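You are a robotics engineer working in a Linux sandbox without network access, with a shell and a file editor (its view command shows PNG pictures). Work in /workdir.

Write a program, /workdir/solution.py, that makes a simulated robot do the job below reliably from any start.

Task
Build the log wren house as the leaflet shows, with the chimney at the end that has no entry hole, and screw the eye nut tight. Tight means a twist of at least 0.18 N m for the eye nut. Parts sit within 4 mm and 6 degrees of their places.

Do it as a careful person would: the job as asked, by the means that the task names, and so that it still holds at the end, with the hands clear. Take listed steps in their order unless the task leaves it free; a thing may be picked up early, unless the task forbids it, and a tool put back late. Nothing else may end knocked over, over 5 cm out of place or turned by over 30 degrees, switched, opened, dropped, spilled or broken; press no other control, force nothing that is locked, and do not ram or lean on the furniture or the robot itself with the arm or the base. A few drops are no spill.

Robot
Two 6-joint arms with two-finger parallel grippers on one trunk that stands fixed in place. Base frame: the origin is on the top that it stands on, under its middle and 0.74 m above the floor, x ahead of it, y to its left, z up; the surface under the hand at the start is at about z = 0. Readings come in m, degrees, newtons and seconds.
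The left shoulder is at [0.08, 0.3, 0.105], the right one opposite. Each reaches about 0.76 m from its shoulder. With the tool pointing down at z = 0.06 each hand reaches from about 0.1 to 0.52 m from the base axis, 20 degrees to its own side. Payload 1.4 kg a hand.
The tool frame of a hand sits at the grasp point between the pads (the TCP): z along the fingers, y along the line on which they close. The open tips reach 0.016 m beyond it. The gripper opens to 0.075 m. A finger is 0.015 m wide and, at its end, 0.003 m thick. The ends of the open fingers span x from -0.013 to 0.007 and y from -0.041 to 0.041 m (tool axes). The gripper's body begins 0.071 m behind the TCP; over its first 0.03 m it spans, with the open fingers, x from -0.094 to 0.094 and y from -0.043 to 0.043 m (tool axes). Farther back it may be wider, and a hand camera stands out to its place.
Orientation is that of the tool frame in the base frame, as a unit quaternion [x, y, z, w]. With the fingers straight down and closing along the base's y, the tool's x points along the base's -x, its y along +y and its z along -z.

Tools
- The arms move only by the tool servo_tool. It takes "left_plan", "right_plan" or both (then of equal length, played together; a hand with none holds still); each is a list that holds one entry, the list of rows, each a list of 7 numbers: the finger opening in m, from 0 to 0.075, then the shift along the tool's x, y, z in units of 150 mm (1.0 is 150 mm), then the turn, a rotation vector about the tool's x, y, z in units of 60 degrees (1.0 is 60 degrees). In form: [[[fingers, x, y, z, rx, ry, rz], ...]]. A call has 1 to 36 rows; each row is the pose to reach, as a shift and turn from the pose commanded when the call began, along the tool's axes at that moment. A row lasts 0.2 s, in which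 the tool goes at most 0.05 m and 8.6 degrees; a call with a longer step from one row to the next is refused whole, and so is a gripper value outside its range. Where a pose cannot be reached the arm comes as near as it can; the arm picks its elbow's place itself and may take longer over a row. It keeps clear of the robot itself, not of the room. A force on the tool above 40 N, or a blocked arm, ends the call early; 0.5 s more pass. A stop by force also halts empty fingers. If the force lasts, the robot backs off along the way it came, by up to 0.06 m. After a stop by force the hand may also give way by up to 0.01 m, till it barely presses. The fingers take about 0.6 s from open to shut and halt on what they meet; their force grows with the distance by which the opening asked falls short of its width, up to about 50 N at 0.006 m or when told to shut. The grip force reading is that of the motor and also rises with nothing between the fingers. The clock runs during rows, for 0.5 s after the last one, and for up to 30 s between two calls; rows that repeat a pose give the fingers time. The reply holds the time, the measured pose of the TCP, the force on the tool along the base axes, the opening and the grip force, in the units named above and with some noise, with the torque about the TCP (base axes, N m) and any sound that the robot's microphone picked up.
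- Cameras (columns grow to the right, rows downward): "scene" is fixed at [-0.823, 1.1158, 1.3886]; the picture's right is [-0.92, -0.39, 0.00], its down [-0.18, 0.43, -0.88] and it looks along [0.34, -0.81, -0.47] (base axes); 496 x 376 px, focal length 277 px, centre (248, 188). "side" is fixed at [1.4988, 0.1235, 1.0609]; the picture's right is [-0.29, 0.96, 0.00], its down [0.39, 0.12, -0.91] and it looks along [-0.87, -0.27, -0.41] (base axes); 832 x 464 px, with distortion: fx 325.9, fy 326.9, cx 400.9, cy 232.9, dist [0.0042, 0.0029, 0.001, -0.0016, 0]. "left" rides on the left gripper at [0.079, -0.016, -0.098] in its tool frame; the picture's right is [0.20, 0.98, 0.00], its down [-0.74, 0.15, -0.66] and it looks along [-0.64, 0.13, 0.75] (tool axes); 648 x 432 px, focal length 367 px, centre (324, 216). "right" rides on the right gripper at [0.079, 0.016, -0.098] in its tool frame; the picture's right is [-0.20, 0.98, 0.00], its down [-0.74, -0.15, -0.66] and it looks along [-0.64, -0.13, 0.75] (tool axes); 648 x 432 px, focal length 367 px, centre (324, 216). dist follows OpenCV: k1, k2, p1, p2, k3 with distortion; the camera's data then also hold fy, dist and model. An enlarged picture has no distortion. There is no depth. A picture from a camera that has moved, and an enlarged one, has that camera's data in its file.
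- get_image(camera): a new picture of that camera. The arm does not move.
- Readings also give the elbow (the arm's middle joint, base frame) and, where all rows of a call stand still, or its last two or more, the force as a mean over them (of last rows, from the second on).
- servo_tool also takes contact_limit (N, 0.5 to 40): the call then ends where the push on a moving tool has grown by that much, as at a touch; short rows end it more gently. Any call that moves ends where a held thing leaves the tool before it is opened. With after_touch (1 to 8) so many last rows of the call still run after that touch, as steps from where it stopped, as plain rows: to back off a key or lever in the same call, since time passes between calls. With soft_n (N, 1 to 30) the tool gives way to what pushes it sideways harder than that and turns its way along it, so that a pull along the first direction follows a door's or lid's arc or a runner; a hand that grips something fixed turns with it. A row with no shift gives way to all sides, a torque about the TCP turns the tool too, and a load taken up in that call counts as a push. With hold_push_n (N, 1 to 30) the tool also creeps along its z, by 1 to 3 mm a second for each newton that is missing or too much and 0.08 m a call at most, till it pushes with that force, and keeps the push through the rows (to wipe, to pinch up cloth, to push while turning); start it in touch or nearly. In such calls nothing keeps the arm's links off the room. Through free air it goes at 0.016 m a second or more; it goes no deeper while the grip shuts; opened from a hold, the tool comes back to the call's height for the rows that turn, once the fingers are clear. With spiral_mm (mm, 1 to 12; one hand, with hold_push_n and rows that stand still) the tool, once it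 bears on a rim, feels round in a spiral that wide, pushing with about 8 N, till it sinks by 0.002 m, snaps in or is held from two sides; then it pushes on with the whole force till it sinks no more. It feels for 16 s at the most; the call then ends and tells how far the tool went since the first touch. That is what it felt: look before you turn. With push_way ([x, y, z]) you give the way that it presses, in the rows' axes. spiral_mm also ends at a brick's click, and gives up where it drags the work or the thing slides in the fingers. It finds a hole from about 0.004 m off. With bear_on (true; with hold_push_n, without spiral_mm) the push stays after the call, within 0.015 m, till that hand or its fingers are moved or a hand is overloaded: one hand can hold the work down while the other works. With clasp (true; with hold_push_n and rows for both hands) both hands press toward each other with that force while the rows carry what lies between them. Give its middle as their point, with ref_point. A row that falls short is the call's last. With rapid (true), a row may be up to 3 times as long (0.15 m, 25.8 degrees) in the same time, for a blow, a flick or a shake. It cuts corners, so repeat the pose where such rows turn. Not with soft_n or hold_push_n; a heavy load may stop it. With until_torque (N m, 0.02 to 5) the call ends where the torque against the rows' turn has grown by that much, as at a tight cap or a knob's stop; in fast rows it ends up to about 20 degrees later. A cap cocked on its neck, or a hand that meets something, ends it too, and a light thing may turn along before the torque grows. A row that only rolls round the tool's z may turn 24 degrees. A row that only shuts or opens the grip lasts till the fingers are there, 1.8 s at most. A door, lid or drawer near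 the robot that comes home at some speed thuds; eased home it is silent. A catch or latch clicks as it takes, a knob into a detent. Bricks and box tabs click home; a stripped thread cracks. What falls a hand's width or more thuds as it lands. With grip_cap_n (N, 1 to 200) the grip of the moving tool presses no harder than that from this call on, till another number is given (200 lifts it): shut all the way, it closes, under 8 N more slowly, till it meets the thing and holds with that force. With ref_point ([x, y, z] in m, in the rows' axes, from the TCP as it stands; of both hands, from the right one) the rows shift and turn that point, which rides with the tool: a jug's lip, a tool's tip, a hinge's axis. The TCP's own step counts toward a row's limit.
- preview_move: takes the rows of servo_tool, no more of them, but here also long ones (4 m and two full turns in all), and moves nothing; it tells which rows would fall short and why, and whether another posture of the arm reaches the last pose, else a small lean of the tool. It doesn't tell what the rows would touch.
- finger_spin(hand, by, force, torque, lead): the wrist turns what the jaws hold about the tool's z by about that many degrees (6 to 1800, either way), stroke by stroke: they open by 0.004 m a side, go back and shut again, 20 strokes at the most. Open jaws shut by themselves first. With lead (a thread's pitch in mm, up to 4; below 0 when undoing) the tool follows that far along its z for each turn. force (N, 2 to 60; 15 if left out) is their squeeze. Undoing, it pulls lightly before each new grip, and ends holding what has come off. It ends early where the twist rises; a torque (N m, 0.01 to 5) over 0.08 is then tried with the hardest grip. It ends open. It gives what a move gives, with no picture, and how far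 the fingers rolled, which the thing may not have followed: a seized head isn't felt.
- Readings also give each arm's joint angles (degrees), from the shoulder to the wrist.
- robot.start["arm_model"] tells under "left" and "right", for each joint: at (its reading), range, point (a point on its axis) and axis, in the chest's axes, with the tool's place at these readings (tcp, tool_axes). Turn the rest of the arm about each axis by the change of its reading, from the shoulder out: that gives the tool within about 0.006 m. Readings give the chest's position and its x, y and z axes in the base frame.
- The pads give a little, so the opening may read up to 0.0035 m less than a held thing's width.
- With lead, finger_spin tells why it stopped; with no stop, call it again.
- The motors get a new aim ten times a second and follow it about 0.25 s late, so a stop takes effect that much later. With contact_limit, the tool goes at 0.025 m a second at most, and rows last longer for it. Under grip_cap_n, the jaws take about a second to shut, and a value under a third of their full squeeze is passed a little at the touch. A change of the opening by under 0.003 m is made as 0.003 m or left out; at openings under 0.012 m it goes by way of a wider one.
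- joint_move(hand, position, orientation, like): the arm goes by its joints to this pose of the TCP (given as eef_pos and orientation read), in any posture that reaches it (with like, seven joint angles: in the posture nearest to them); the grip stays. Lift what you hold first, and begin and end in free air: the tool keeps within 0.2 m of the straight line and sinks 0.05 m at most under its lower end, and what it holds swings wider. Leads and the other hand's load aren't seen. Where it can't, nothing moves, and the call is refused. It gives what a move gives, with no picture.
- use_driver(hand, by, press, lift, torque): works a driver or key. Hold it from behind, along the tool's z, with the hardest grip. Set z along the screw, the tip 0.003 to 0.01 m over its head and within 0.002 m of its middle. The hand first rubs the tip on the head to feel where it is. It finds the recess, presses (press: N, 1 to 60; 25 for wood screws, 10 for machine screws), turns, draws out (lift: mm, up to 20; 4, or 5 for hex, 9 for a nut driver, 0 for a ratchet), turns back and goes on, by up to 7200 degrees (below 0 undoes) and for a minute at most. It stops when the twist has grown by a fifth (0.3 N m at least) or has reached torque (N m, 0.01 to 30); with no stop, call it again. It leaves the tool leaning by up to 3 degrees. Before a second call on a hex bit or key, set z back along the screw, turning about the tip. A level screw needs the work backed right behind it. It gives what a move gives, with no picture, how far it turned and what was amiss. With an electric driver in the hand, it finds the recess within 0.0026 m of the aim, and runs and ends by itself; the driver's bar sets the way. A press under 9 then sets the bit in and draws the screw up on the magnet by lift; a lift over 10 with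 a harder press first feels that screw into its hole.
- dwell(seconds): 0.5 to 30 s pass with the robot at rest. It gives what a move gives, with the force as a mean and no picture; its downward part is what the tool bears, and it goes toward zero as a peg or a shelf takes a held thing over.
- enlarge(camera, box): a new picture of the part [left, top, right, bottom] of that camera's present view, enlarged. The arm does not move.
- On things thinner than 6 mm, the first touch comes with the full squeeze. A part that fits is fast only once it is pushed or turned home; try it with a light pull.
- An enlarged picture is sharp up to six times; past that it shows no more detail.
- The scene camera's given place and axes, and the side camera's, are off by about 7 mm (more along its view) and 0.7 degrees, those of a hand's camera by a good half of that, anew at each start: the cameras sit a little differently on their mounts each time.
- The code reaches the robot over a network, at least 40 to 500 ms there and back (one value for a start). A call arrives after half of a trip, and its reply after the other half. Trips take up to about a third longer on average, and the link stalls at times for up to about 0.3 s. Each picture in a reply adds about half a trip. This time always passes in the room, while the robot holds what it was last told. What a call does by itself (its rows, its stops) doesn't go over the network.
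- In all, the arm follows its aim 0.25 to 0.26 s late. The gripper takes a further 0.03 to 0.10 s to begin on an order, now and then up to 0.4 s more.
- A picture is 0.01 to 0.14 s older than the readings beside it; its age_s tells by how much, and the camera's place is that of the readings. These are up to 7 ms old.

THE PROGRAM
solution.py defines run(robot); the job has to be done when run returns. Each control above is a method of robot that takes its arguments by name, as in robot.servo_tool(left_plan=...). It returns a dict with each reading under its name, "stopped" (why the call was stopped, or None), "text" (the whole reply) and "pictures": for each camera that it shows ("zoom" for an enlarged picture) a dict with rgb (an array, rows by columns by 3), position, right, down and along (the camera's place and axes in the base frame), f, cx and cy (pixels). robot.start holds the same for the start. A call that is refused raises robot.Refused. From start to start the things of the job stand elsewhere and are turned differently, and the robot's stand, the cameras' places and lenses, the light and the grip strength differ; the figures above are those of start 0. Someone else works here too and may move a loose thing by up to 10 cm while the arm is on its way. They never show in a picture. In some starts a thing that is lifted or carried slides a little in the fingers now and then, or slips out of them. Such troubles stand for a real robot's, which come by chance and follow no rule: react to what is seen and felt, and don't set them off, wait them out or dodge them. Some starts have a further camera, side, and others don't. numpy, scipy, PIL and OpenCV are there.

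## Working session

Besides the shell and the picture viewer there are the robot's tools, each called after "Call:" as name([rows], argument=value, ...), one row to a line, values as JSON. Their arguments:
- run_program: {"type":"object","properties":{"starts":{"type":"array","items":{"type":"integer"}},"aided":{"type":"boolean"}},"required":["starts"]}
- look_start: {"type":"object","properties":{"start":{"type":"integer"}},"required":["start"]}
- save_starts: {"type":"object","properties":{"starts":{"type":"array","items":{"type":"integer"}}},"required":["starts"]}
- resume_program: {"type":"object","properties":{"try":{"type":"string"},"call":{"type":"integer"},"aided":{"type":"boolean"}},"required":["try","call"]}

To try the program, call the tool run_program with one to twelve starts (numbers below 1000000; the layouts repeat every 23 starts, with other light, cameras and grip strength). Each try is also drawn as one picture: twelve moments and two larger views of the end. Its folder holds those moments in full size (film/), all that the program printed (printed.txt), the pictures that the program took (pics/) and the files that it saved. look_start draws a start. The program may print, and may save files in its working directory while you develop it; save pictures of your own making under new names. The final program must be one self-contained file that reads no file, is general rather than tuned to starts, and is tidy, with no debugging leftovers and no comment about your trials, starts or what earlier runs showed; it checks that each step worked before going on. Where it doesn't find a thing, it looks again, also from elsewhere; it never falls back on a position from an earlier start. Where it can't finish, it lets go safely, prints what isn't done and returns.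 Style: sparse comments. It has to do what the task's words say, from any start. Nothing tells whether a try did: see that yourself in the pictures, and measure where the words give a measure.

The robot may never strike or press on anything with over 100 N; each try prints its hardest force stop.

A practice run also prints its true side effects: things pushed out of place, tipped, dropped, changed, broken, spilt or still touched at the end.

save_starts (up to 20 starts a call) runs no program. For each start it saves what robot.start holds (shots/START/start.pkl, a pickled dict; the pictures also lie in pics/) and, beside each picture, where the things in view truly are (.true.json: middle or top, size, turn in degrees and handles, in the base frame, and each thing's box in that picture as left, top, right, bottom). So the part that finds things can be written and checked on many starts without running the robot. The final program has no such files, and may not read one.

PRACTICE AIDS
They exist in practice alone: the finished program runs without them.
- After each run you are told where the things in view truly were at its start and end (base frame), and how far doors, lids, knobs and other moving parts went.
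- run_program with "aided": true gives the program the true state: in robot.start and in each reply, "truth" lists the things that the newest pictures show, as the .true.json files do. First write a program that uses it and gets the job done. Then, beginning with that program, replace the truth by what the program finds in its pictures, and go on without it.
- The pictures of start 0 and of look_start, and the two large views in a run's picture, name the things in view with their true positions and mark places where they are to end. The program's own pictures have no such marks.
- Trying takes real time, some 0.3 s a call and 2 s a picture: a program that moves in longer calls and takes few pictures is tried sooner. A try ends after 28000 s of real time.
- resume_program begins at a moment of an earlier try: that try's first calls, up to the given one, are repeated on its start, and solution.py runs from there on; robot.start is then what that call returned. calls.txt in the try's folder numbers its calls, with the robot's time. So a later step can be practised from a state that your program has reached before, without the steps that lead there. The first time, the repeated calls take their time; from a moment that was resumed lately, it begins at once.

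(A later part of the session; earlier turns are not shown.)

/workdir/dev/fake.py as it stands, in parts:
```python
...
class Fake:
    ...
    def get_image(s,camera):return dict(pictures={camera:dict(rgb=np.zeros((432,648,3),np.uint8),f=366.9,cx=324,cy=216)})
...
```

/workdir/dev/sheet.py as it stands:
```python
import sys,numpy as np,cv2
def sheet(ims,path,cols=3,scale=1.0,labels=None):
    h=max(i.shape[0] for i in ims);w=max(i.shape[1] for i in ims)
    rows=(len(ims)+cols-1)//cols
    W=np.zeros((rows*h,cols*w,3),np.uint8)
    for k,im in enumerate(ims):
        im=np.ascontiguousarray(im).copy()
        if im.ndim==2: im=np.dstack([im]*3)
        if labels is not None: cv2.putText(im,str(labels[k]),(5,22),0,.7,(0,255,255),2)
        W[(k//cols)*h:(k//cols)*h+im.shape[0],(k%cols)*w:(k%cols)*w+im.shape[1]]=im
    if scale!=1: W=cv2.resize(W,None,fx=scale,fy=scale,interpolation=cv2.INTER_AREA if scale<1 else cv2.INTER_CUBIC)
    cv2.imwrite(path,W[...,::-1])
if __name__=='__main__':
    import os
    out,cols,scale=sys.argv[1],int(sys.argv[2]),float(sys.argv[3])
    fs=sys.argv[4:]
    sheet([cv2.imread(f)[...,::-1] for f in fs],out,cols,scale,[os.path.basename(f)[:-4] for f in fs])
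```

View /workdir/runs/040_start115/film.png

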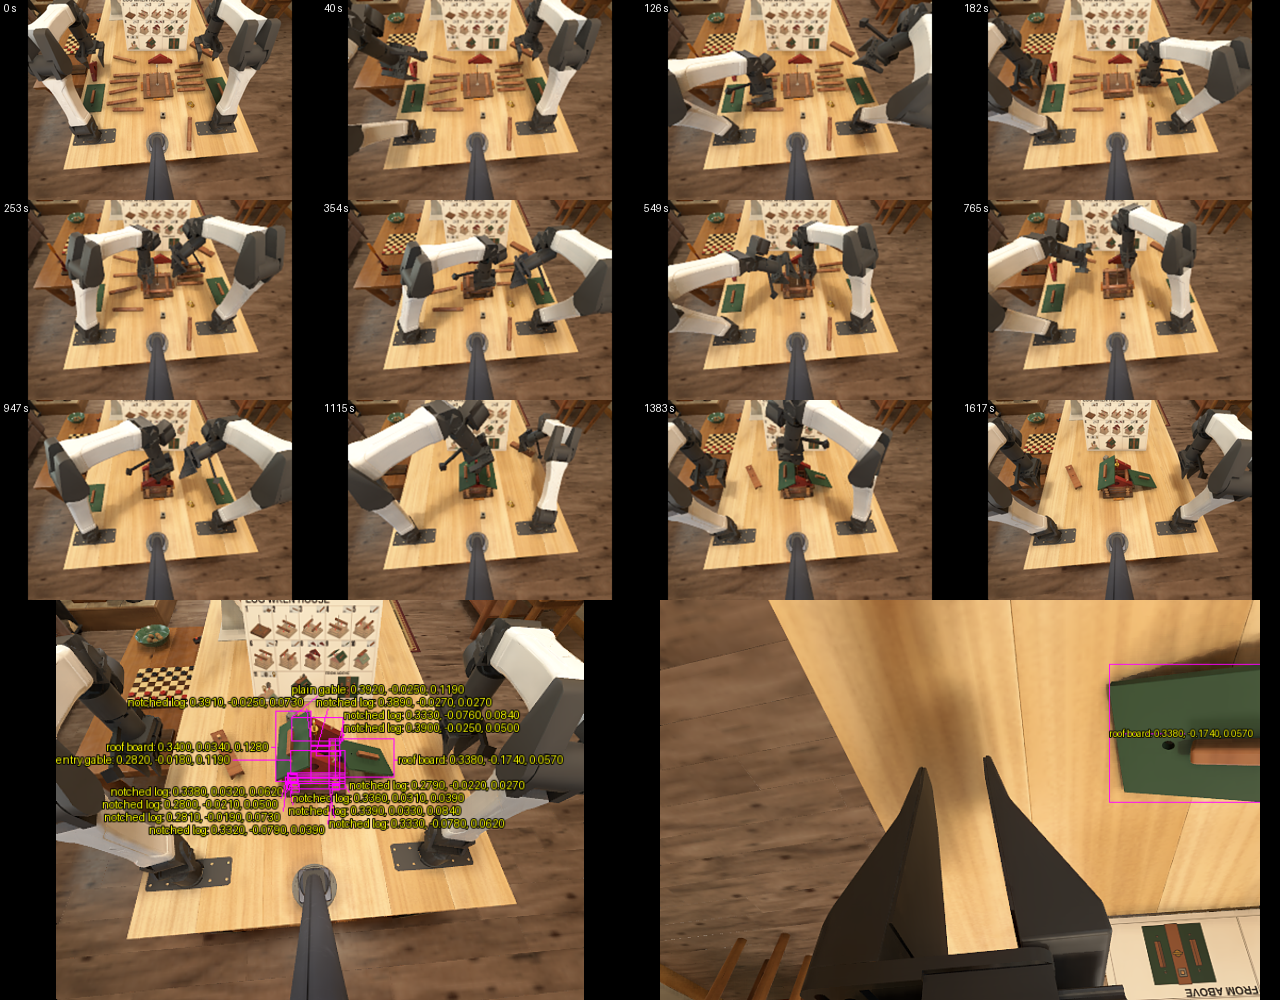

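```bash
cd /workdir && ls runs/040_start115/pics | grep png | sort -n | tail -75 | tr '\n' ' '; echo; awk '$2>1090' runs/040_start115/calls.txt | awk '{printf "%s:%s:%s ", $1,$2,substr($4,1,3)}'; cat dev/lib.py | head -80
```

```text
627_zoom.png 630_left.png 631_zoom.png 635_left.png 641_left.png 646_left.png 647_zoom.png 651_left.png 652_zoom.png 656_left.png 657_zoom.png 660_right.png 666_right.png 674_right.png 677_right.png 681_left.png 684_right.png 688_right.png 694_right.png 699_right.png 700_zoom.png 706_right.png 707_zoom.png 710_right.png 711_zoom.png 715_right.png 722_right.png 728_right.png 729_right.png 733_right.png 739_left.png 746_left.png 753_left.png 754_zoom.png 758_left.png 759_zoom.png 762_left.png 763_zoom.png 768_right.png 774_right.png 781_right.png 782_zoom.png 787_right.png 788_zoom.png 792_right.png 793_zoom.png 796_right.png 797_zoom.png 800_right.png 806_right.png 811_right.png 812_zoom.png 815_right.png 816_zoom.png 819_right.png 820_zoom.png 825_right.png 826_zoom.png 832_zoom.png 839_zoom.png 846_zoom.png 853_zoom.png 861_zoom.png 868_right.png 875_zoom.png 882_zoom.png 890_zoom.png 897_right.png 904_zoom.png 911_zoom.png 919_zoom.png 926_zoom.png 933_zoom.png 939_zoom.png 947_zoom.png 
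650:1091.3:ser 651:1091.4:get 652:1091.5:enl 653:1096.7:ser 654:1098.5:ser 655:1098.6:get 656:1098.7:enl 657:1104.7:joi 658:1108.9:ser 659:1110.2:ser 660:1110.3:get 661:1111.5:ser 662:1113.3:ser 663:1114.8:ser 664:1116.6:ser 665:1118.4:ser 666:1118.5:get 667:1127.8:joi 668:1131.8:ser 669:1134.3:joi 670:1142.0:ser 671:1143.5:ser 672:1143.5:get 673:1143.8:get 674:1147.1:ser 675:1148.5:ser 676:1150.7:ser 677:1150.8:get 678:1153.5:joi 679:1161.3:ser 680:1162.7:ser 681:1163.5:joi 682:1168.8:ser 683:1168.8:get 684:1170.7:ser 685:1172.5:ser 686:1174.1:ser 687:1175.3:ser 688:1177.1:ser 689:1177.2:get 690:1180.1:joi 691:1187.9:ser 692:1189.5:ser 693:1190.5:joi 694:1193.7:ser 695:1194.7:ser 696:1194.8:get 697:1195.0:enl 698:1198.1:ser 699:1199.9:ser 700:1201.9:ser 701:1202.0:get 702:1202.2:enl 703:1204.5:ser 704:1206.7:ser 705:1206.8:get 706:1206.9:enl 707:1208.9:joi 708:1213.7:ser 709:1215.2:joi 710:1220.2:ser 711:1220.3:get 712:1221.6:ser 713:1223.4:ser 714:1225.0:ser 715:1226.2:ser 716:1228.0:ser 717:1228.1:get 718:1229.5:joi 719:1234.7:ser 720:1235.7:joi 721:1239.2:ser 722:1240.5:ser 723:1240.6:get 724:1240.8:enl 725:1244.3:ser 726:1246.7:ser 727:1248.7:ser 728:1251.5:ser 729:1251.6:get 730:1251.8:enl 731:1255.2:ser 732:1257.0:ser 733:1258.6:ser 734:1258.7:get 735:1258.8:enl 736:1260.6:ser 737:1262.6:ser 738:1262.7:get 739:1262.8:enl 740:1264.8:joi 741:1269.5:ser 742:1269.5:get 743:1270.7:ser 744:1272.5:ser 745:1274.1:ser 746:1275.3:ser 747:1277.1:ser 748:1277.2:get 749:1281.3:joi 750:1288.7:ser 751:1289.8:joi 752:1292.8:ser 753:1292.9:get 754:1293.0:enl 755:1296.0:ser 756:1297.8:ser 757:1297.9:get 758:1298.0:enl 759:1300.1:ser 760:1301.9:ser 761:1302.0:get 762:1302.2:enl 763:1304.0:joi 764:1309.4:ser 765:1311.8:ser 766:1311.9:get 767:1312.0:enl 768:1313.4:joi 769:1319.6:ser 770:1320.8:joi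 771:1326.6:ser 772:1327.9:ser 773:1328.0:enl 774:1330.2:ser 775:1331.4:ser 776:1332.8:ser 777:1334.8:ser 778:1336.8:ser 779:1338.4:ser 780:1338.5:enl 781:1344.4:ser 782:1346.4:ser 783:1347.8:ser 784:1352.0:ser 785:1356.4:ser 786:1358.0:ser 787:1358.1:enl 788:1364.2:ser 789:1366.0:ser 790:1367.4:ser 791:1371.6:ser 792:1375.8:ser 793:1377.0:ser 794:1377.1:enl 795:1383.0:ser 796:1384.8:ser 797:1386.2:ser 798:1390.2:ser 799:1394.2:ser 800:1395.4:ser 801:1395.5:enl 802:1401.6:ser 803:1403.4:ser 804:1404.8:ser 805:1409.0:ser 806:1413.2:ser 807:1414.4:ser 808:1414.5:get 809:1420.4:ser 810:1422.4:ser 811:1423.8:ser 812:1428.0:ser 813:1432.2:ser 814:1433.4:ser 815:1433.5:enl 816:1439.6:ser 817:1441.4:ser 818:1442.8:ser 819:1447.0:ser 820:1451.2:ser 821:1452.4:ser 822:1452.5:enl 823:1458.4:ser 824:1460.4:ser 825:1461.8:ser 826:1466.0:ser 827:1470.2:ser 828:1471.4:ser 829:1471.5:enl 830:1477.4:ser 831:1479.4:ser 832:1481.2:ser 833:1485.5:ser 834:1489.7:ser 835:1490.9:ser 836:1491.0:get 837:1497.1:ser 838:1498.9:ser 839:1500.3:ser 840:1504.5:ser 841:1508.7:ser 842:1509.9:ser 843:1510.0:enl 844:1516.1:ser 845:1517.9:ser 846:1519.3:ser 847:1523.5:ser 848:1527.7:ser 849:1528.9:ser 850:1529.0:enl 851:1535.1:ser 852:1536.9:ser 853:1538.3:ser 854:1542.5:ser 855:1546.7:ser 856:1547.9:ser 857:1548.0:enl 858:1553.9:ser 859:1555.9:ser 860:1557.3:ser 861:1561.5:ser 862:1565.7:ser 863:1566.9:ser 864:1567.0:enl 865:1569.0:ser 866:1570.0:joi 867:1573.4:ser 868:1574.4:joi 869:1578.6:ser 870:1580.0:ser 871:1580.0:enl 872:1581.7:joi 873:1586.1:ser 874:1587.1:joi 875:1591.1:ser 876:1592.4:ser 877:1592.5:enl 878:1595.5:ser 879:1597.5:ser 880:1598.7:ser 881:1600.1:ser 882:1601.2:dwe 883:1602.4:ser 884:1604.2:ser 885:1604.3:enl 886:1606.2:ser 887:1607.0:joi 888:1608.2:ser 889:1609.0:joi 890:1612.5:ser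 891:1613.3:joi 892:1614.5:ser 893:1615.3:joi 894:1616.5:ser import os
os.environ['OMP_NUM_THREADS']=os.environ['OPENBLAS_NUM_THREADS']='1'
import glob,pickle,sys,time,copy,traceback
STATE=dict(calls=0,fits=0,log=None,clock=0,save=False)
def fmt(a):
    return ' '.join(f'{x:.2f}' if isinstance(x,(float,np.floating)) or (isinstance(x,np.ndarray) and x.ndim==0) else str(x) for x in a)
def say(*a):
    t=f"[{STATE['calls']} {STATE['clock']:.0f}s] "+fmt(a)
    if STATE['log']:print(t,file=STATE['log'],flush=True)
    else:print(t)
def note(what,*a):
    if what=='call':
        STATE['calls']+=1;STATE['clock']=a[2].get('clock',STATE['clock']);STATE['reply']=a[2] if 'clock' in a[2] else STATE.get('reply')
        if 'truth' in a[2]:STATE['truth']=a[2]['truth']
        if a[2].get('stopped'):say('STOPPED',a[0],a[2]['stopped'])
        for l in a[2].get('text','').split('\n'):
            if l and not l.startswith(('clock','left_','right_','chest','head pan','left joints','right joints','stops so far','stopped in row')) and 'clock' in a[2]:say('  TEXT',l[:200])
    elif what=='log':
        if not str(a[0]).startswith(('  guess','   settle','sight','fingers')) or STATE['calls']>45:say(*a)
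    elif what=='plan':
        job,b,arm,k,aim,meeting=a;G=HOLDS[b.kind].reaches[k];T=aim() if callable(aim) else aim;job.robot.shut=HOLDS[b.kind].widths[k]-.001
        if meeting:say('RELAY',b.kind,arm.name,meeting[1][:3,3]*1e3,rotvec(meeting[1])/DEG,meeting[0],HOLDS[b.kind].grasps[meeting[0]][:3,3]*1e3)
        say('PLAN' if callable(aim) else 'DETOUR',len(job.built),b.kind,b.pose[:3,3],arm.name,G[:3,3]*1e3,'lean',math.acos(-G[2,2])/DEG,'roll',math.asin(G[2,1])/DEG,T[:3,3]*1e3,arm.model.joints(T@HOLDS[b.kind].grasps[k])/DEG)
    elif what=='checkpoint':
        if STATE['save']:checkpoint(a[0])
    elif what=='search':
        if STATE['save']:dump((a[0],pack(a[1]),STATE.get('truth')),f"search{STATE['calls']}.pkl")
    elif what=='views':
        if STATE['save']:dump(a,'survey.pkl')
    elif what=='measure':
        rig,views,loose,marks,scores=a;STATE['fits']+=1;k=STATE['calls']
        say(' fit',*[f"{b.kind} {scores[b]:.2f} d={b.var.x[:3]*1e3} {b.var.x[3:]/DEG}" for b in loose[:2]],'|'+' '.join(f'{scores[b]:.2f}' for b in loose[2:]),*([f'marks {np.mean([scores[b] for b in marks]):.2f}']+[f'{views[0].stances[v.side].slack.x/DEG}' for v in views[:2]] if marks and views else []))
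        if STATE['save']:
            dump((pack(views),loose,marks,rig.bodies),f'fit{k}.pkl')
def pack(views):
    W=[]
    for v in views:
        w=copy.copy(v);w.rgb=cv2.imencode('.jpg',v.rgb,[cv2.IMWRITE_JPEG_QUALITY,96])[1];W.append(w)
    return W
def unpack(W):
    for w in W:w.rgb=cv2.imdecode(w.rgb,1)
    return W
for _f in sorted(glob.glob(os.environ.get('SRC','/workdir/src')+'/*.py')):
    exec(compile(open(_f).read(),_f,'exec'))
sys.path.insert(0,'/workdir/dev')
from sheet import sheet
np.set_printoptions(precision=2,suppress=True,linewidth=200)
class P(pickle.Pickler):
    def persistent_id(s,o):
        if isinstance(o,Shape):return next(k for k,v in SHAPES.items() if v is o)
        if o is STATE.get('robot',s) or type(o).__name__=='Fake':return 'robot'
        if getattr(o,'__name__','')=='<lambda>':return 'robot'
class U(pickle.Unpickler):
    def persistent_load(s,k):return STATE.get('robot') if k=='robot' else SHAPES[k]
def dump(o,f):
    with open(f,'wb') as h:P(h).dump(o)
def undump(f):return U(open(f,'rb')).load()
def loadfit(run,k):
    W,loose,marks,bodies=undump(glob.glob(f'/workdir/runs/{run}*')[0]+f'/fit{k}.pkl')
    for w in W:w.rgb=cv2.imdecode(w.rgb,1)
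    return W,loose,marks,bodies
def begin(robot):STATE.update(robot=robot,log=open('log.txt','w'),save=True)
def checkpoint(job):dump((job,STATE['calls']),f"ck{STATE['calls']}.pkl");say('CHECKPOINT cpu',time.process_time())
def restore(run,k):
    job,STATE['calls']=undump(glob.glob(f'/workdir/runs/{run}*')[0]+f'/ck{k}.pkl');return job
def draw(view,bodies,others=(),up=1,edges=None):
    im=cv2.resize(view.rgb,None,fx=up,fy=up,interpolation=cv2.INTER_CUBIC) if up!=1 else view.rgb.copy()
    bl=Blockers(view,[*bodies,*others])
    for b in bodies:
        e=Edges(view,b,bl,1.2*MM,limit=2000)
        if not e.count: continue
        a=e.agreement()
        for p,k in zip((e.uv+.5)*up-.5,a):
            cv2.circle(im,tuple(np.round(p*16).astype(int).tolist()),12,(0,255,0) if k>.3 else (0,120,255),-1,cv2.LINE_AA,4)
    return im
def readq(side,r):
    a=np.delete(r[('left','right')[side<0]+'_joint angles'],2)*DEG
    return np.array([-side*a[0],a[1],a[2],a[3],side*(a[4]-math.pi/2),-side*a[5]])
def known1(job):
    for s,x in pickle.load(open('/workdir/dev/cal1f.pkl','rb')).items():job.arms[s].model.var.x=x
```

```bash
cd /workdir && cat src/f_survey.py
```

```text
# ---------------------------------------------------------------- getting to know the table

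OUTLOOKS = np.array([(-23, 11, 79, 75, -36, -101), (-20, -13, 98, 83, -28, -80), (-13, -30, 123, 64, -43, -102),
                     (-61, -29, 117, 53, 18, 112), (-5, 14, 75, 68, 26, 101), (26, 13, 86, 42, -49, -109),
                     (-7, -24, 102, 79, -6, -77), (22, -18, 103, 81, -22, -101)]) * DEG
KIT = ["leaflet"] + ["roof"] * 2 + ["plain"] * 2 + ["ridge"] + ["log"] * 12 + ["chimney", "nut"]


class Survey(Eyes):
    def __init__(self, robot):
        super().__init__(robot)
        self.built, self.missing, self.ready, self.shaken, self.doubt = [], [], False, False, 0

    def adjust(self, views, bodies, reaches):
        """Fits the bodies and both arms' errors to many views at once."""
        fingers = [Finger(side, sign) for side in self.arms for sign in (1, -1)]
        free = [a.model.var for a in self.arms.values()] + [v.stances[v.side].slack for v in views]
        edges = fit(views, bodies + fingers, free + [b.var for b in bodies],
                    [b for b in self.bodies if b not in bodies], reaches)
        return {b: support(edges, b) for b in bodies}

    def sight_fingers(self, arm, views):
        """Finds how a camera sits on its hand, from several first guesses."""
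        var, fingers, tries = arm.model.var, [Finger(arm.side, 1), Finger(arm.side, -1)], []
        for offset in [np.zeros(3), *box(7, 7, 10)]:
            var.x = var.mean + np.r_[np.zeros(18), offset * MM, np.zeros(3)]
            tries.append((agreement(fit(views, fingers, [var], reaches=(4, 2, 0.8))), var.x))
            if tries[-1][0] > 0.72:
                break
        var.x = max(tries, key=lambda t: t[0])[1]
        note("log", "fingers", np.array([t[0] for t in tries]), var.x[18:21] * 1e3)

    def sight_base(self, view, spread):
        """Finds the base in one view, and turns that view's joints until it shows where it is believed to be."""
        clues, base = Clues([view], self.table, [], "wood"), self.base
        score, seen, T = 0, None, base.pose
        for attempt in range(24):
            if attempt % 3 == 1:
                poses = base.pose @ flat(*self.random.normal(size=(3, 600)) * [[spread], [spread], [0.04]])
                T = clues.climb(SHAPES["plate"], poses, np.array([1, 1, 0, 0.3, 0.3, 0.6]), (6, 5, 4, 3, 2), self.random, 12)[0]
            elif attempt:
                T = seen.pose @ nudge(self.random.normal(size=6) * np.r_[[6 * MM] * 3, [2 * DEG] * 3])
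            guess = Body("base", T)
            guess.loosen(6, 2)
            found = agreement(fit([view], [guess], [guess.var], reaches=(10, 6, 3, 1.5)))
            if found > score or seen is None:
                score, seen = found, guess
            if score > 0.78:
                break
        note("log", "sight", attempt, score, (seen.pose[:3, 3] - base.pose[:3, 3]) * 1e3, rotvec(seen.pose) / DEG)
        if score < 0.6:
            return False
        wanted, slack = base.pose @ inv(seen.pose) @ view.camera()[0], view.stances[view.side].slack
        for _ in range(4):
            C, links = view.camera()
            step = wanted @ inv(C)
            slack.x = slack.x + np.linalg.solve(links[slack], np.r_[step[:3, 3], rotvec(step)])
        return True

    def calibrate(self, views):
        """Learns both arms' errors from their own fingers and from the base."""
        for arm in self.arms.values():
            self.sight_fingers(arm, [v for v in views if v.side == arm.side][:3])
        self.table = Table(views)
        self.base = Body("base", flat(0.32, 0, 0))
        self.base.loosen([40, 40, 0.01], [0.01, 0.01, 1])
        used = []
        for view in views * 2:
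            if view not in used and self.sight_base(view, 0.015 if used else 0.035):
                used.append(view)
                self.adjust(used, [self.base], (5, 2))
        return len({v.side for v in used}) == 2

    def seeing(self, views, body, most=6):
        """The views that show the body best."""
        points = put(body.pose, np.split(body.shape.probes, 2)[0])

        def worth(view):
            uv, local = view.project(view.camera()[0], points)
            seen = view.within(uv, 4) & ~Blockers(view, []).hide(points)
            return seen.mean() / norm(local).mean()
        return [view for w, view in sorted(((worth(v), v) for v in views), key=lambda p: -p[0])[:most] if w > 0.2]

    def settle(self, views, body, twins=True):
        """Fits a part that lies on the table or, if it is askew, on other things."""
        shape, at = body.shape, shift(put(body.pose, body.shape.middle))
        steps = self.random.normal(size=(10 * (shape.radius < 0.05), 6)) * np.repeat((4 * MM, 16 * DEG), 3)
        jolts = [at @ nudge(step * (1 if body.askew else (1, 1, 0, 0, 0, 1))) @ inv(at) @ body.pose for step in steps]
        twins = TWINS.get(body.kind, []) + [EX * a * DEG for a in (45, -45) if body.askew and body.kind == "log"] if twins else []
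        return self.refit(self.seeing(views, body), body, partial(Body.slide, shift_mm=5), jolts, twins)

    def on_table(self, clues, kind, usual=False):
        """The best fit of a part that lies on the table, with its score; in its usual way only, if so told."""
        rests = RESTS[kind][:1 if usual else None]
        tries, tried = [(0, None)], {rest: [] for rest in rests}
        for rest in rests * (3 if SHAPES[kind].radius > 0.05 else 5):
            T = clues.guess(kind, rest, self.random, tried[rest])
            if T is not None:
                tried[rest].append(T)
                tries.append(self.settle(clues.views, Body(kind, T), twins=not usual or kind != "log"))
            if tries[-1][0] > (0.62 if usual else GOOD):
                break
        return max(tries, key=lambda t: t[0])

    def on_others(self, views, kind, spot):
        """The same for a part that lies on other things near a spot."""
        tries = [(0, None)]
        for T in Heap(views, self.table, self.standing(), kind, spot, self.random).guesses():
            score, body = self.settle(views, Body(kind, T, askew=True))
            note("log", "  heap", kind, score, body.pose[:3, 3] * 1e3, self.play_round(body) * 1e3)
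            if -6 * MM < self.play_round(body) < 4 * MM:
                tries.append((score - 0.03, body))
        return max(tries, key=lambda t: t[0])

    def play_round(self, body):
        """The gap between a part and whatever is nearest to it; negative if they overlap."""
        gaps = [a.shape.distance(put(inv(a.pose) @ b.pose, np.r_[b.shape.points, b.shape.centres]), 0.01).min()
                for other in self.standing() if other is not body for a, b in ((body, other), (other, body))]
        return min(*gaps, 2 * put(body.pose, body.shape.corners)[:, 2].min())

    def find(self, body):
        if body.kind in ("log", "chimney") and body.pose[2, 2] < 0:
            body.set(turned(body.pose, body.shape, EX * math.pi))
        note("log", "FOUND" if self.ready else "  guess", body.kind, body.askew, body.pose[:3, 3] * 1e3, rotvec(body.pose) / DEG)
        self.bodies.append(body)
        self.missing.remove(body.kind)

    def loose(self):
        return [b for b in self.standing() if b.kind in RESTS and b.kind != "leaflet" and b not in self.built]

    def marks(self):
        return [self.cleats, self.base, *self.built]

    def lose(self, body):
        """Counts a part as missing; if it was over the house, that may have been hit."""
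        if body in self.bodies:
            note("log", "LOST", body.kind, body.pose[:3, 3] * 1e3)
            self.bodies.remove(body)
            self.missing.append(body.kind)
            self.lead = put(body.pose, body.shape.middle)
            self.shaken |= bool(self.built) and self.lead[2] > 0.03 and norm((self.lead - self.base.pose[:3, 3])[:2]) < 0.2

    def review(self, arm):
        """Takes a picture and refits the loose parts in it; those that have gone count as missing."""
        view = self.shoot(arm, self.stances(0.5))
        shown, slack = [b for b in self.loose() if self.seeing([view], b)], view.stances[arm.side].slack
        known = shown + self.marks()
        rest = [b for b in self.bodies if b not in known]
        fit([view], known, [slack], rest, (9, 4))
        for body in shown:
            body.slide(3)
        edges = fit([view], known, [slack] + [b.var for b in shown], rest, (5, 2.5, 1.2))
        note("measure", self, [view], shown, [], {b: support(edges, b) for b in shown})
        arm.slack = slack.x
        for body in shown:
            if agreement(edges, body) < 0.3 and sum(e.count for e in edges if e.body is body) > 50:
                self.lose(body)
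        return view, {b: support(edges, b) for b in shown}

    def glance(self, points, reach=(0.2, 0.3), rise=(50, 85), unlike=()):
        """A new view of the points by a free hand, if one can be had."""
        last = unlike[-1].side if unlike else 0
        for arm in sorted(self.arms.values(), key=lambda a: a.side * (0.1 * last - points[:, 1].mean())):
            if arm.held is None and any(self.face(arm, points, np.add(reach, more), rise, unlike=unlike) for more in (0, 0.1)):
                return [self.review(arm)[0]]
        return []

    def scan(self, views, enough):
        """Finds those missing parts that the views show well enough, lying in their usual way."""
        clues = {}
        for kind in list(self.missing):
            if COLOUR[kind] not in clues:
                clues = {COLOUR[kind]: Clues(views, self.table, self.bodies, COLOUR[kind])}
            score, body = self.on_table(clues[COLOUR[kind]], kind, usual=True)
            if score > enough:
                self.find(body)
                clues[COLOUR[kind]].explain(body)

    def seek(self, views, kind, spot):
        """Looks in the last views for a part that lies in any way; a doubtful find is checked in new views."""
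        score, body = self.on_table(Clues(views[-4:], self.table, self.bodies, COLOUR[kind]), kind)
        if score < GOOD and len(views) > 2 and kind != "leaflet":
            score, body = max((score, body), self.on_others(views[-4:], kind, spot), key=lambda t: t[0])
        note("log", "  seek", kind, score)
        if 0.5 < score < GOOD and len(views) > 2:
            for _ in range(2):
                near = 0.14 + min(body.shape.radius, 0.1) / 2
                views += self.glance(put(body.pose, body.shape.balls), (near, near + 0.08), (40, 85), views[-2:])
            score, body = self.settle(views[-3:], body)
            note("log", "  check", kind, score, body.pose[:3, 3] * 1e3)
            score += 0.13 + 0.01 * self.doubt
        if score > GOOD:
            self.find(body)

    def search(self):
        """Looks over the table, outward from where a part was last seen, until no part is missing."""
        near = self.lead = (self.base.pose[:3, 3] if self.lead is None else self.lead) * (1, 1, 0)
        spots = np.array(list(itertools.product((0.1, 0.25, 0.42, 0.58), (-0.36, -0.2, 0, 0.2, 0.36), [0.0])))
        patch, views = np.insert(np.r_[circle(0.05, 6), circle(0.1, 12)], 2, 0.02, axis=1), []
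        mixed = "plain" in self.missing and "entry" in self.missing
        for k, spot in enumerate([near] * 5 + list(spots[np.argsort(norm(spots - near))])):
            if not self.missing:
                break
            views += self.glance(spot + patch + EZ * self.height_at(spot), rise=(45, 85), unlike=views[-3:])
            note("search", self, views[-4:])
            for kind in list(self.missing) if k and views else ():
                self.seek(views, kind, spot)
        self.lead = None
        if self.missing:
            self.doubt += 2
        elif mixed:
            self.tell_gables(views)

    def height_at(self, spot):
        """How high the house stands near a spot."""
        return max([0.0] + [b.pose[2, 3] for b in self.built if norm((b.pose[:3, 3] - spot)[:2]) < 0.1])

    def holed(self, views, gable):
        """How many more views show an entry hole in a gable than a plain face."""
        rings, votes = np.concatenate([circle(r)[:-1] for r in (5, 10, 18, 20)]) + (0, DIM["entry_z"]), 0
        for view in views:
            sight = put(inv(gable.pose), view.camera()[0][:3, 3])
            points = put(gable.pose, prism(rings, 1, np.sign(sight[1]) * (DIM["gable_t"] + 0.5)) * MM)
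            uv = view.project(view.camera()[0], points)[0]
            if abs(unit(sight)[1]) > 0.3 and view.within(uv).all() and not Blockers(view, self.bodies).hide(points).any():
                bright = np.log(view.sample(uv[None])[0, :, 0] + 8.0).reshape(2, -1)
                inner, outer = np.abs(bright - np.median(bright[1])).mean(1)
                votes += 1 if inner > outer + 0.02 else -1
        return votes

    def tell_gables(self, views):
        gables = [b for b in self.bodies if b.kind in ("plain", "entry")]
        for gable in gables * 3:
            evidence = [self.holed(views, b) for b in gables]
            note("log", "holes", evidence)
            if abs(evidence[0] - evidence[1]) > 1:
                break
            views = views + self.glance(put(gable.pose, box(20, 26, (20, 40)) * MM), rise=(25, 50), unlike=views[-2:])
        for k, kind in zip(np.argsort(evidence), ("plain", "entry")):
            gables[k].kind, gables[k].shape = kind, SHAPES[kind]

    def outlook(self):
        """Views of the whole table, from high enough to clear whatever stands on it."""
        views = []
        for arm in self.arms.values():
            for q in OUTLOOKS * (arm.side, 1, 1, 1, arm.side, arm.side):
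                self.travel(arm, q, OPEN)
                views.append(self.shoot(arm, self.stances()))
        return views

    def chart(self, views):
        """Calibrates the arms and finds the parts in the views of the outlook."""
        if not self.calibrate([views[k + first] for k in (0, 2, 1, 3) for first in (0, len(OUTLOOKS))]):
            raise Setback("the base was not found")
        self.table.find_sides(views)
        self.cleats = Body("cleats", self.base.pose)
        self.cleats.slide(2)
        self.bodies, self.missing = [self.base, self.cleats], list(KIT)
        self.scan(views, 0.5)
        scores = self.adjust(views, list(self.bodies), (3, 1.2))
        note("log", "adjusted", np.array(list(scores.values())))
        for body in self.loose():
            if scores[body] < 0.62:
                self.lose(body)
        self.scan(views, 0.62)
        for arm in self.arms.values():
            arm.model.var.commit()
        self.cleats.set(self.cleats.pose)
        self.base.loosen([0.6, 0.6, 0.01], [0.01, 0.01, 0.25])

    def survey(self):
        self.bodies, self.fixtures[1:], self.lead = [], [Body("unseen", np.eye(4))], None
        for arm in self.arms.values():
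            arm.model = ArmModel(arm.side)
        views = self.outlook()
        note("views", self, views)
        self.chart(views)
        self.search()
        if self.missing:
            raise Setback("not found: " + ", ".join(self.missing))
        self.fixtures[1:] = [Body("easel", b.pose) for b in self.bodies if b.kind == "leaflet"]
        self.tell_gables(views)
        self.ready = True
```

```bash
cd /workdir && cat > dev/pics.py <<'E'
from lib import *
d=glob.glob(f'/workdir/runs/{sys.argv[1]}*')[0];a,b=map(int,sys.argv[2:4]);cols=int(sys.argv[4]) if len(sys.argv)>4 else 5
P=sorted(glob.glob(d+'/pics/*.png'),key=lambda f:int(os.path.basename(f).split('_')[0]))
P=[f for f in P if a<=int(os.path.basename(f).split('_')[0])<=b]
sheet([cv2.resize(cv2.imread(f)[...,::-1],(648,432)).copy() for f in P],'/workdir/v/a.png',cols,3/cols,[os.path.basename(f) for f in P])
E
python dev/pics.py 040_start115 684 763 5
```

```text
(no output)
```

View /workdir/v/a.png

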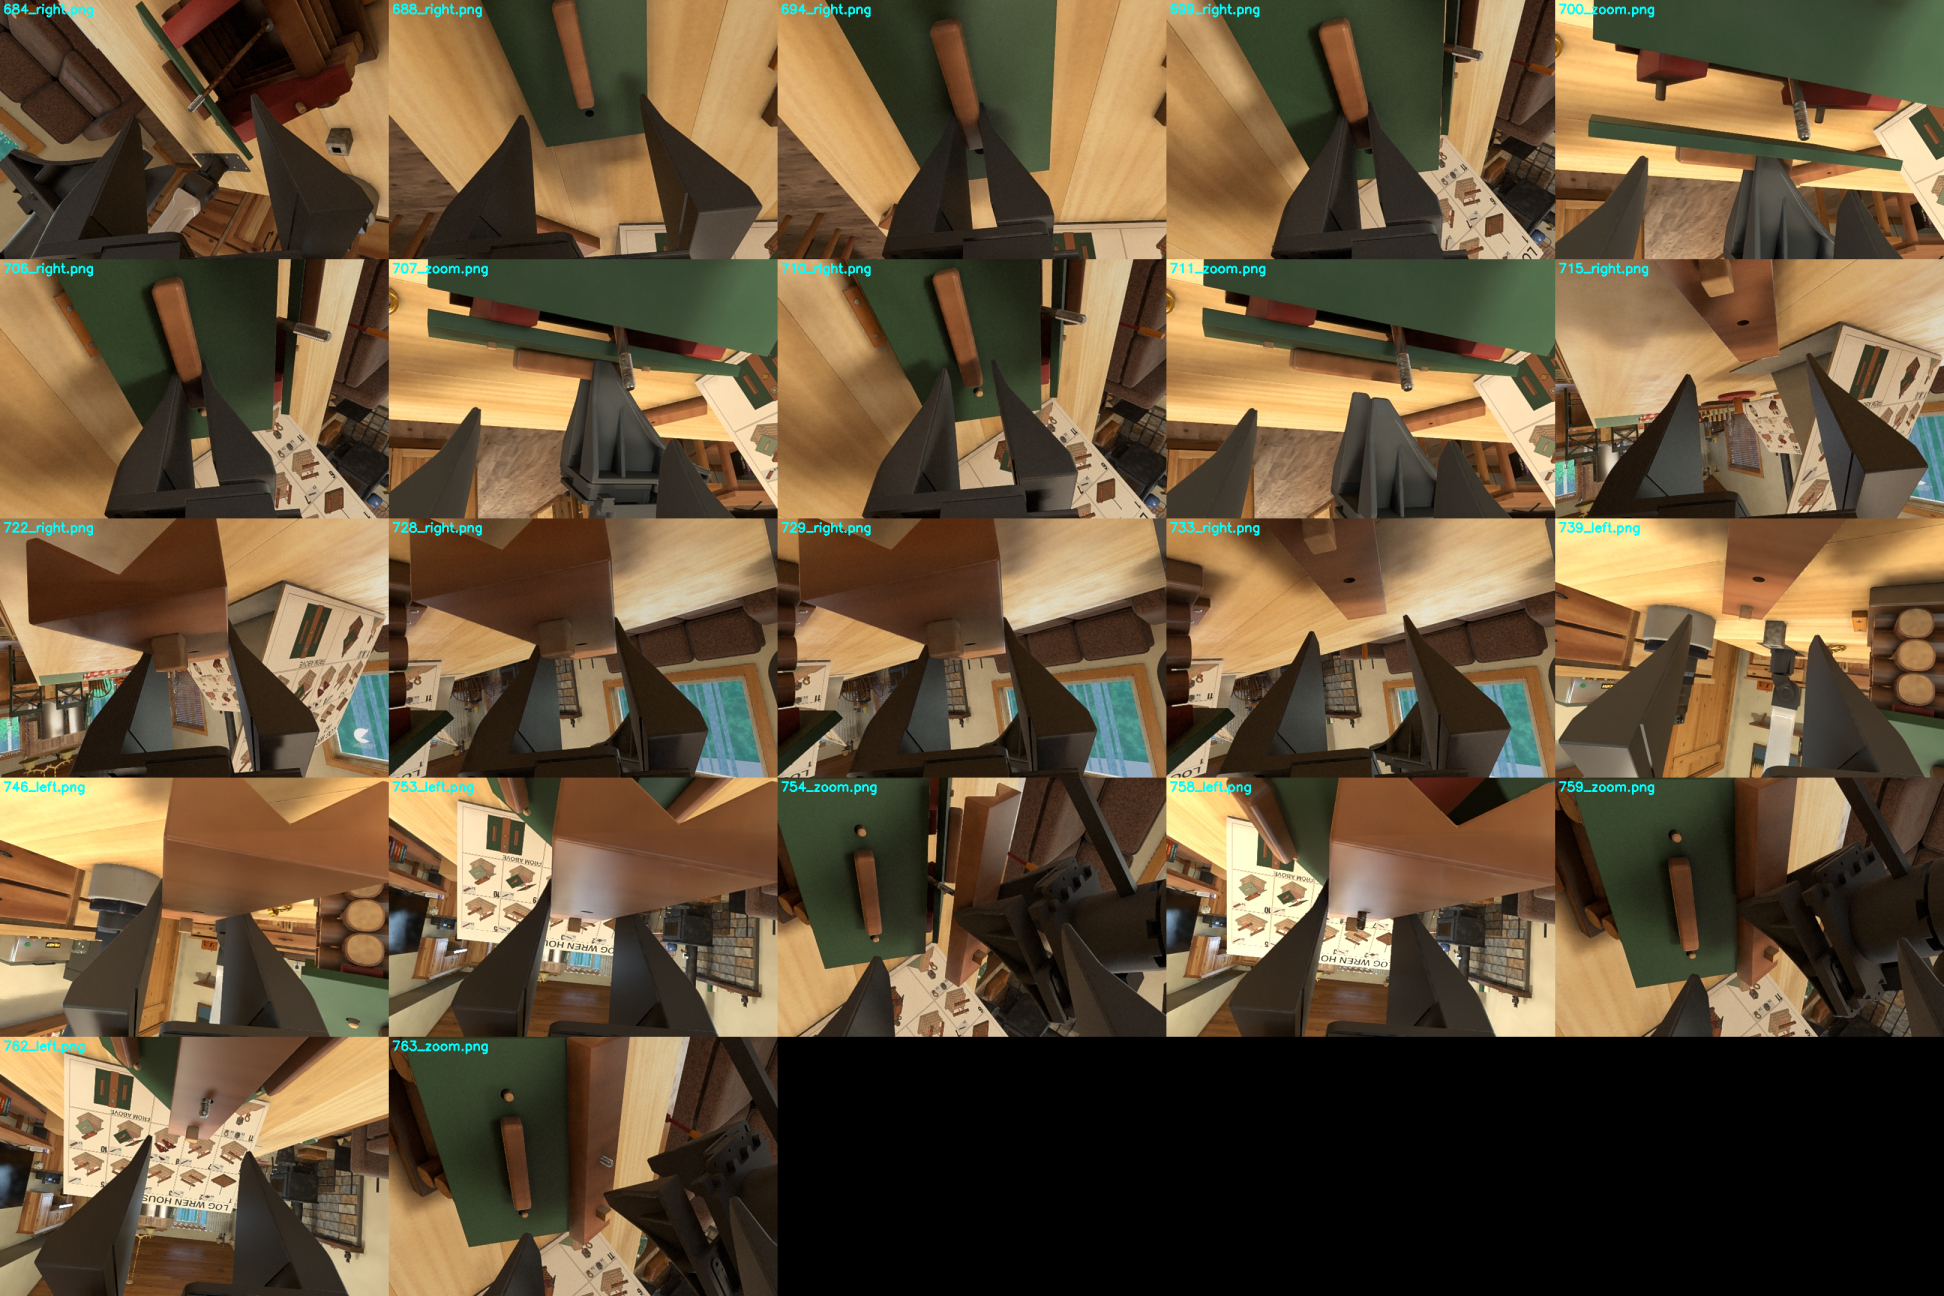

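```bash
cd /workdir && python dev/pics.py 040_start115 764 870 5
```

```text
(no output)
```

View /workdir/v/a.png

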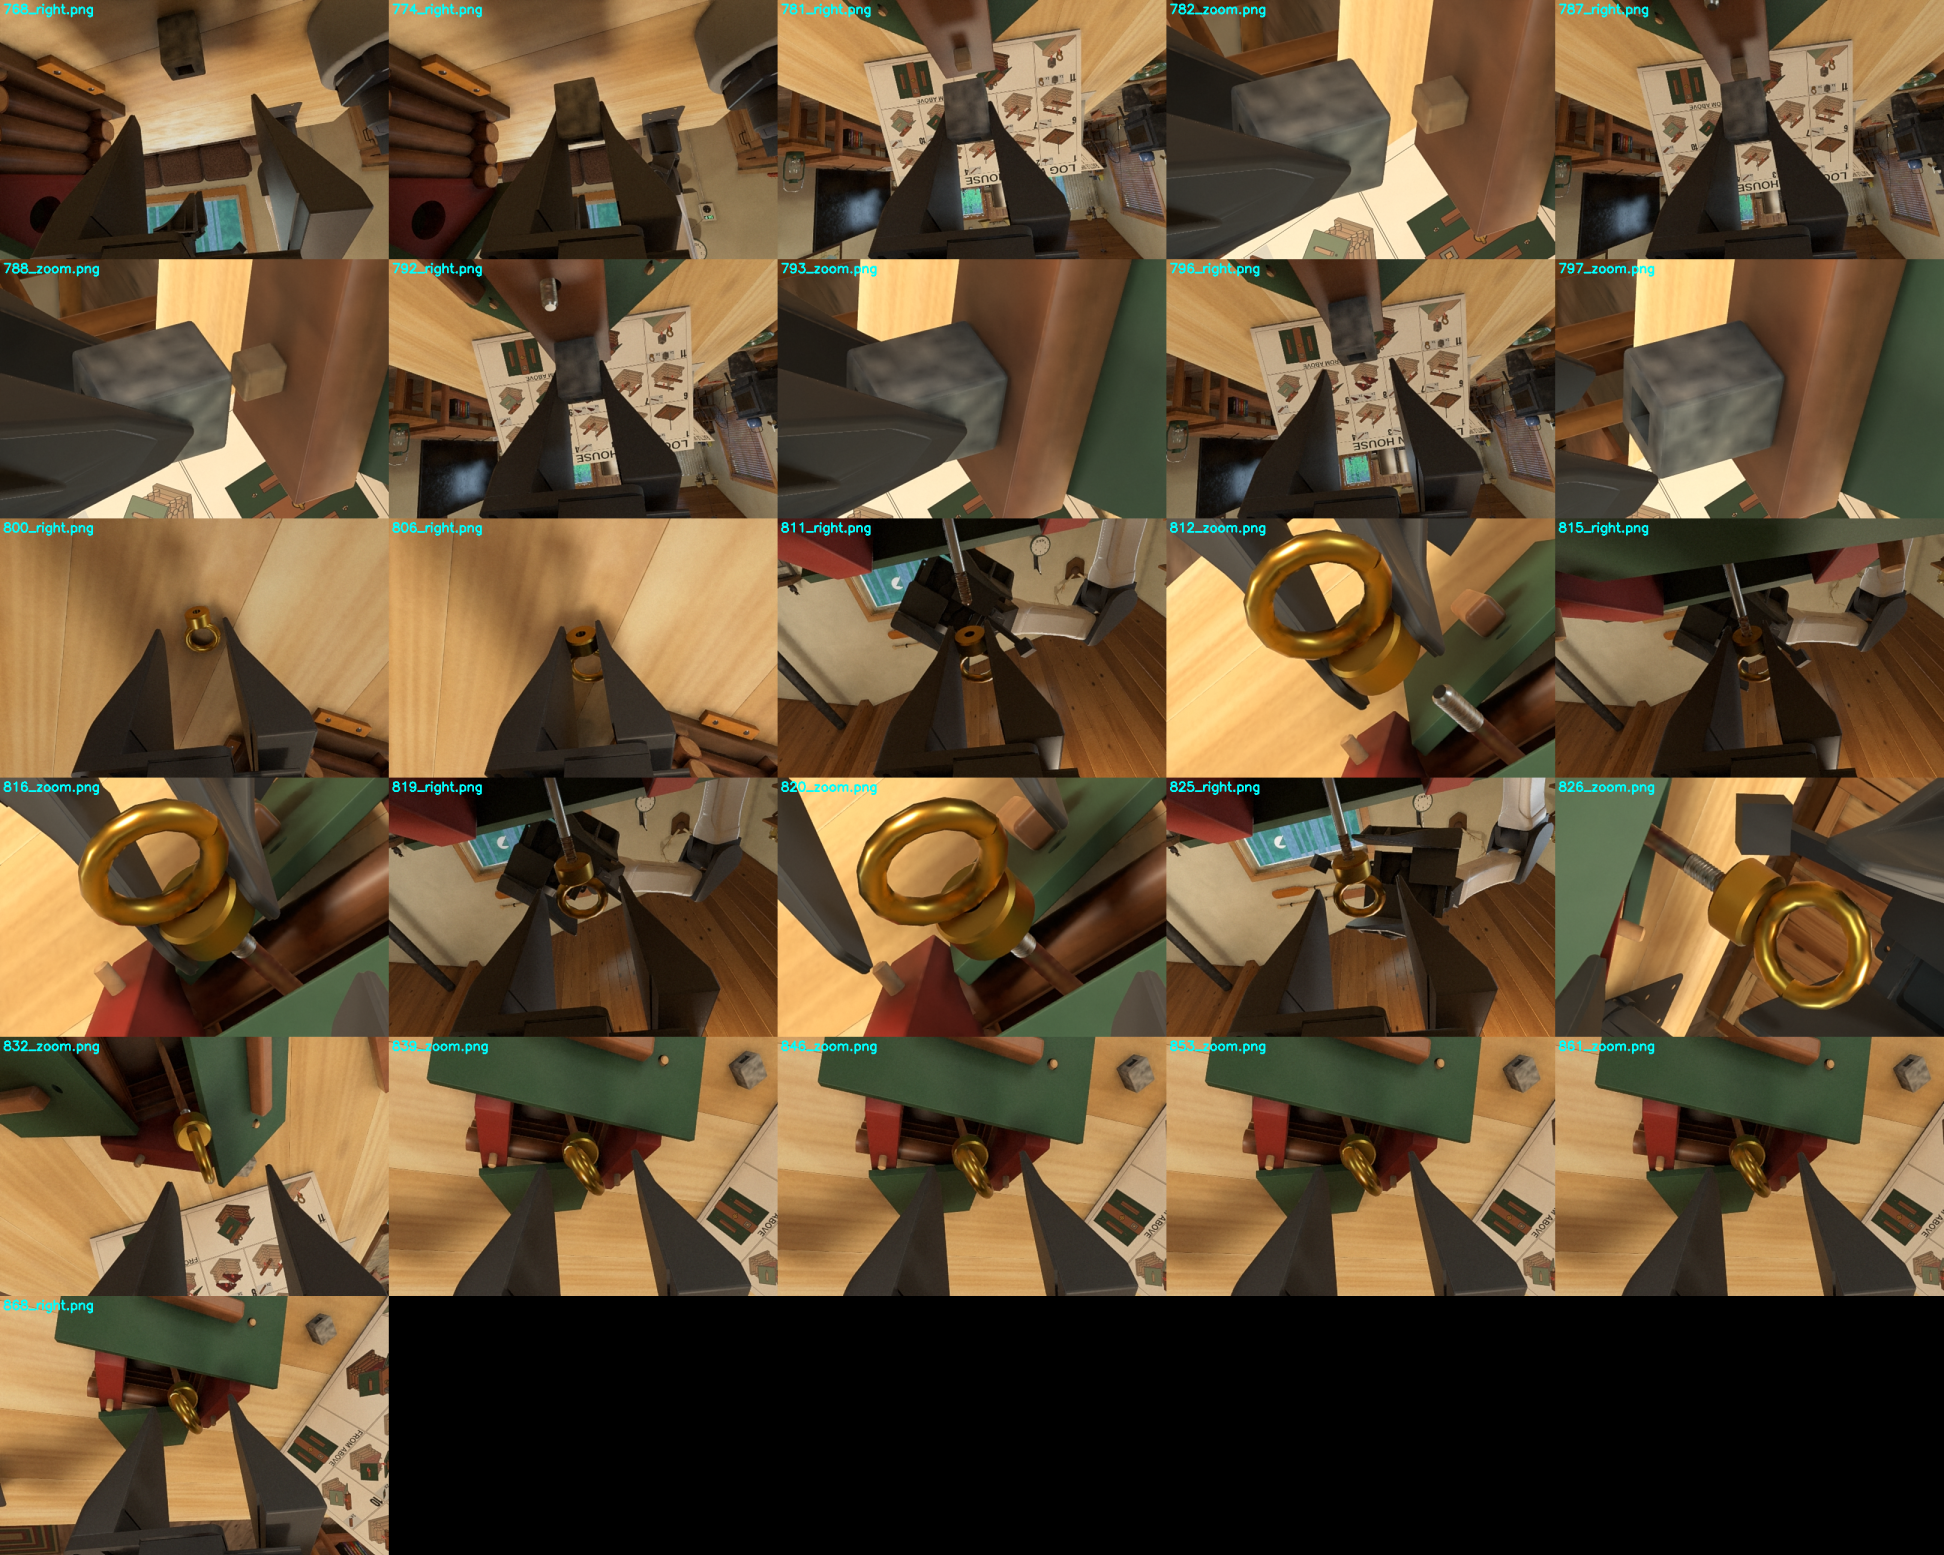

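```bash
cd /workdir && cp solution.py /tmp/sol040.py && cat > solution.py <<'E'
def run(robot):
    for k,v in robot.start.items():
        if k not in ('pictures','text','truth','arm_model'):print(k,v)
    r=robot.get_image(camera='scene')
    for t in r['truth']:
        if 'log' not in t['name']:print(t)
E
for k in 796 797 800 806 811 812; do cat runs/040_start115/pics/${k}_*.json; echo; done
```

```text
{"position": [0.2745, -0.0172, 0.2613], "right": [0.1469, 0.9777, 0.1501], "down": [0.2634, -0.1849, 0.9468], "along": [0.9534, -0.0995, -0.2847], "f": 366.9, "cx": 324.0, "cy": 216.0, "age_s": 0.09}
{"position": [0.2103, 0.1529, 0.2849], "right": [0.0386, 0.3777, -0.9252], "down": [0.5621, 0.7572, 0.3326], "along": [0.8261, -0.5329, -0.183], "f": 1686.0, "cx": 78.1, "cy": 602.0, "age_s": 0.069}
{"position": [0.1335, -0.2196, 0.1872], "right": [-0.3113, 0.95, -0.0249], "down": [0.8651, 0.2941, 0.4065], "along": [0.3935, 0.105, -0.9134], "f": 366.9, "cx": 324.0, "cy": 216.0, "age_s": 0.099}
{"position": [0.1363, -0.2186, 0.1821], "right": [-0.3292, 0.9441, -0.0208], "down": [0.8589, 0.3085, 0.4089], "along": [0.3924, 0.1168, -0.9124], "f": 366.9, "cx": 324.0, "cy": 216.0, "age_s": 0.081}
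{"position": [0.3234, -0.1413, 0.1277], "right": [-0.9783, -0.0023, 0.2076], "down": [0.1651, -0.6142, 0.7717], "along": [0.1258, 0.7891, 0.6011], "f": 366.9, "cx": 324.0, "cy": 216.0, "age_s": 0.087}
{"position": [0.278, 0.1074, 0.3267], "right": [-0.7313, 0.2246, -0.6441], "down": [0.5341, 0.7759, -0.3359], "along": [0.4242, -0.5896, -0.6873], "f": 1299.1, "cx": 295.7, "cy": 453.2, "age_s": 0.099}
```

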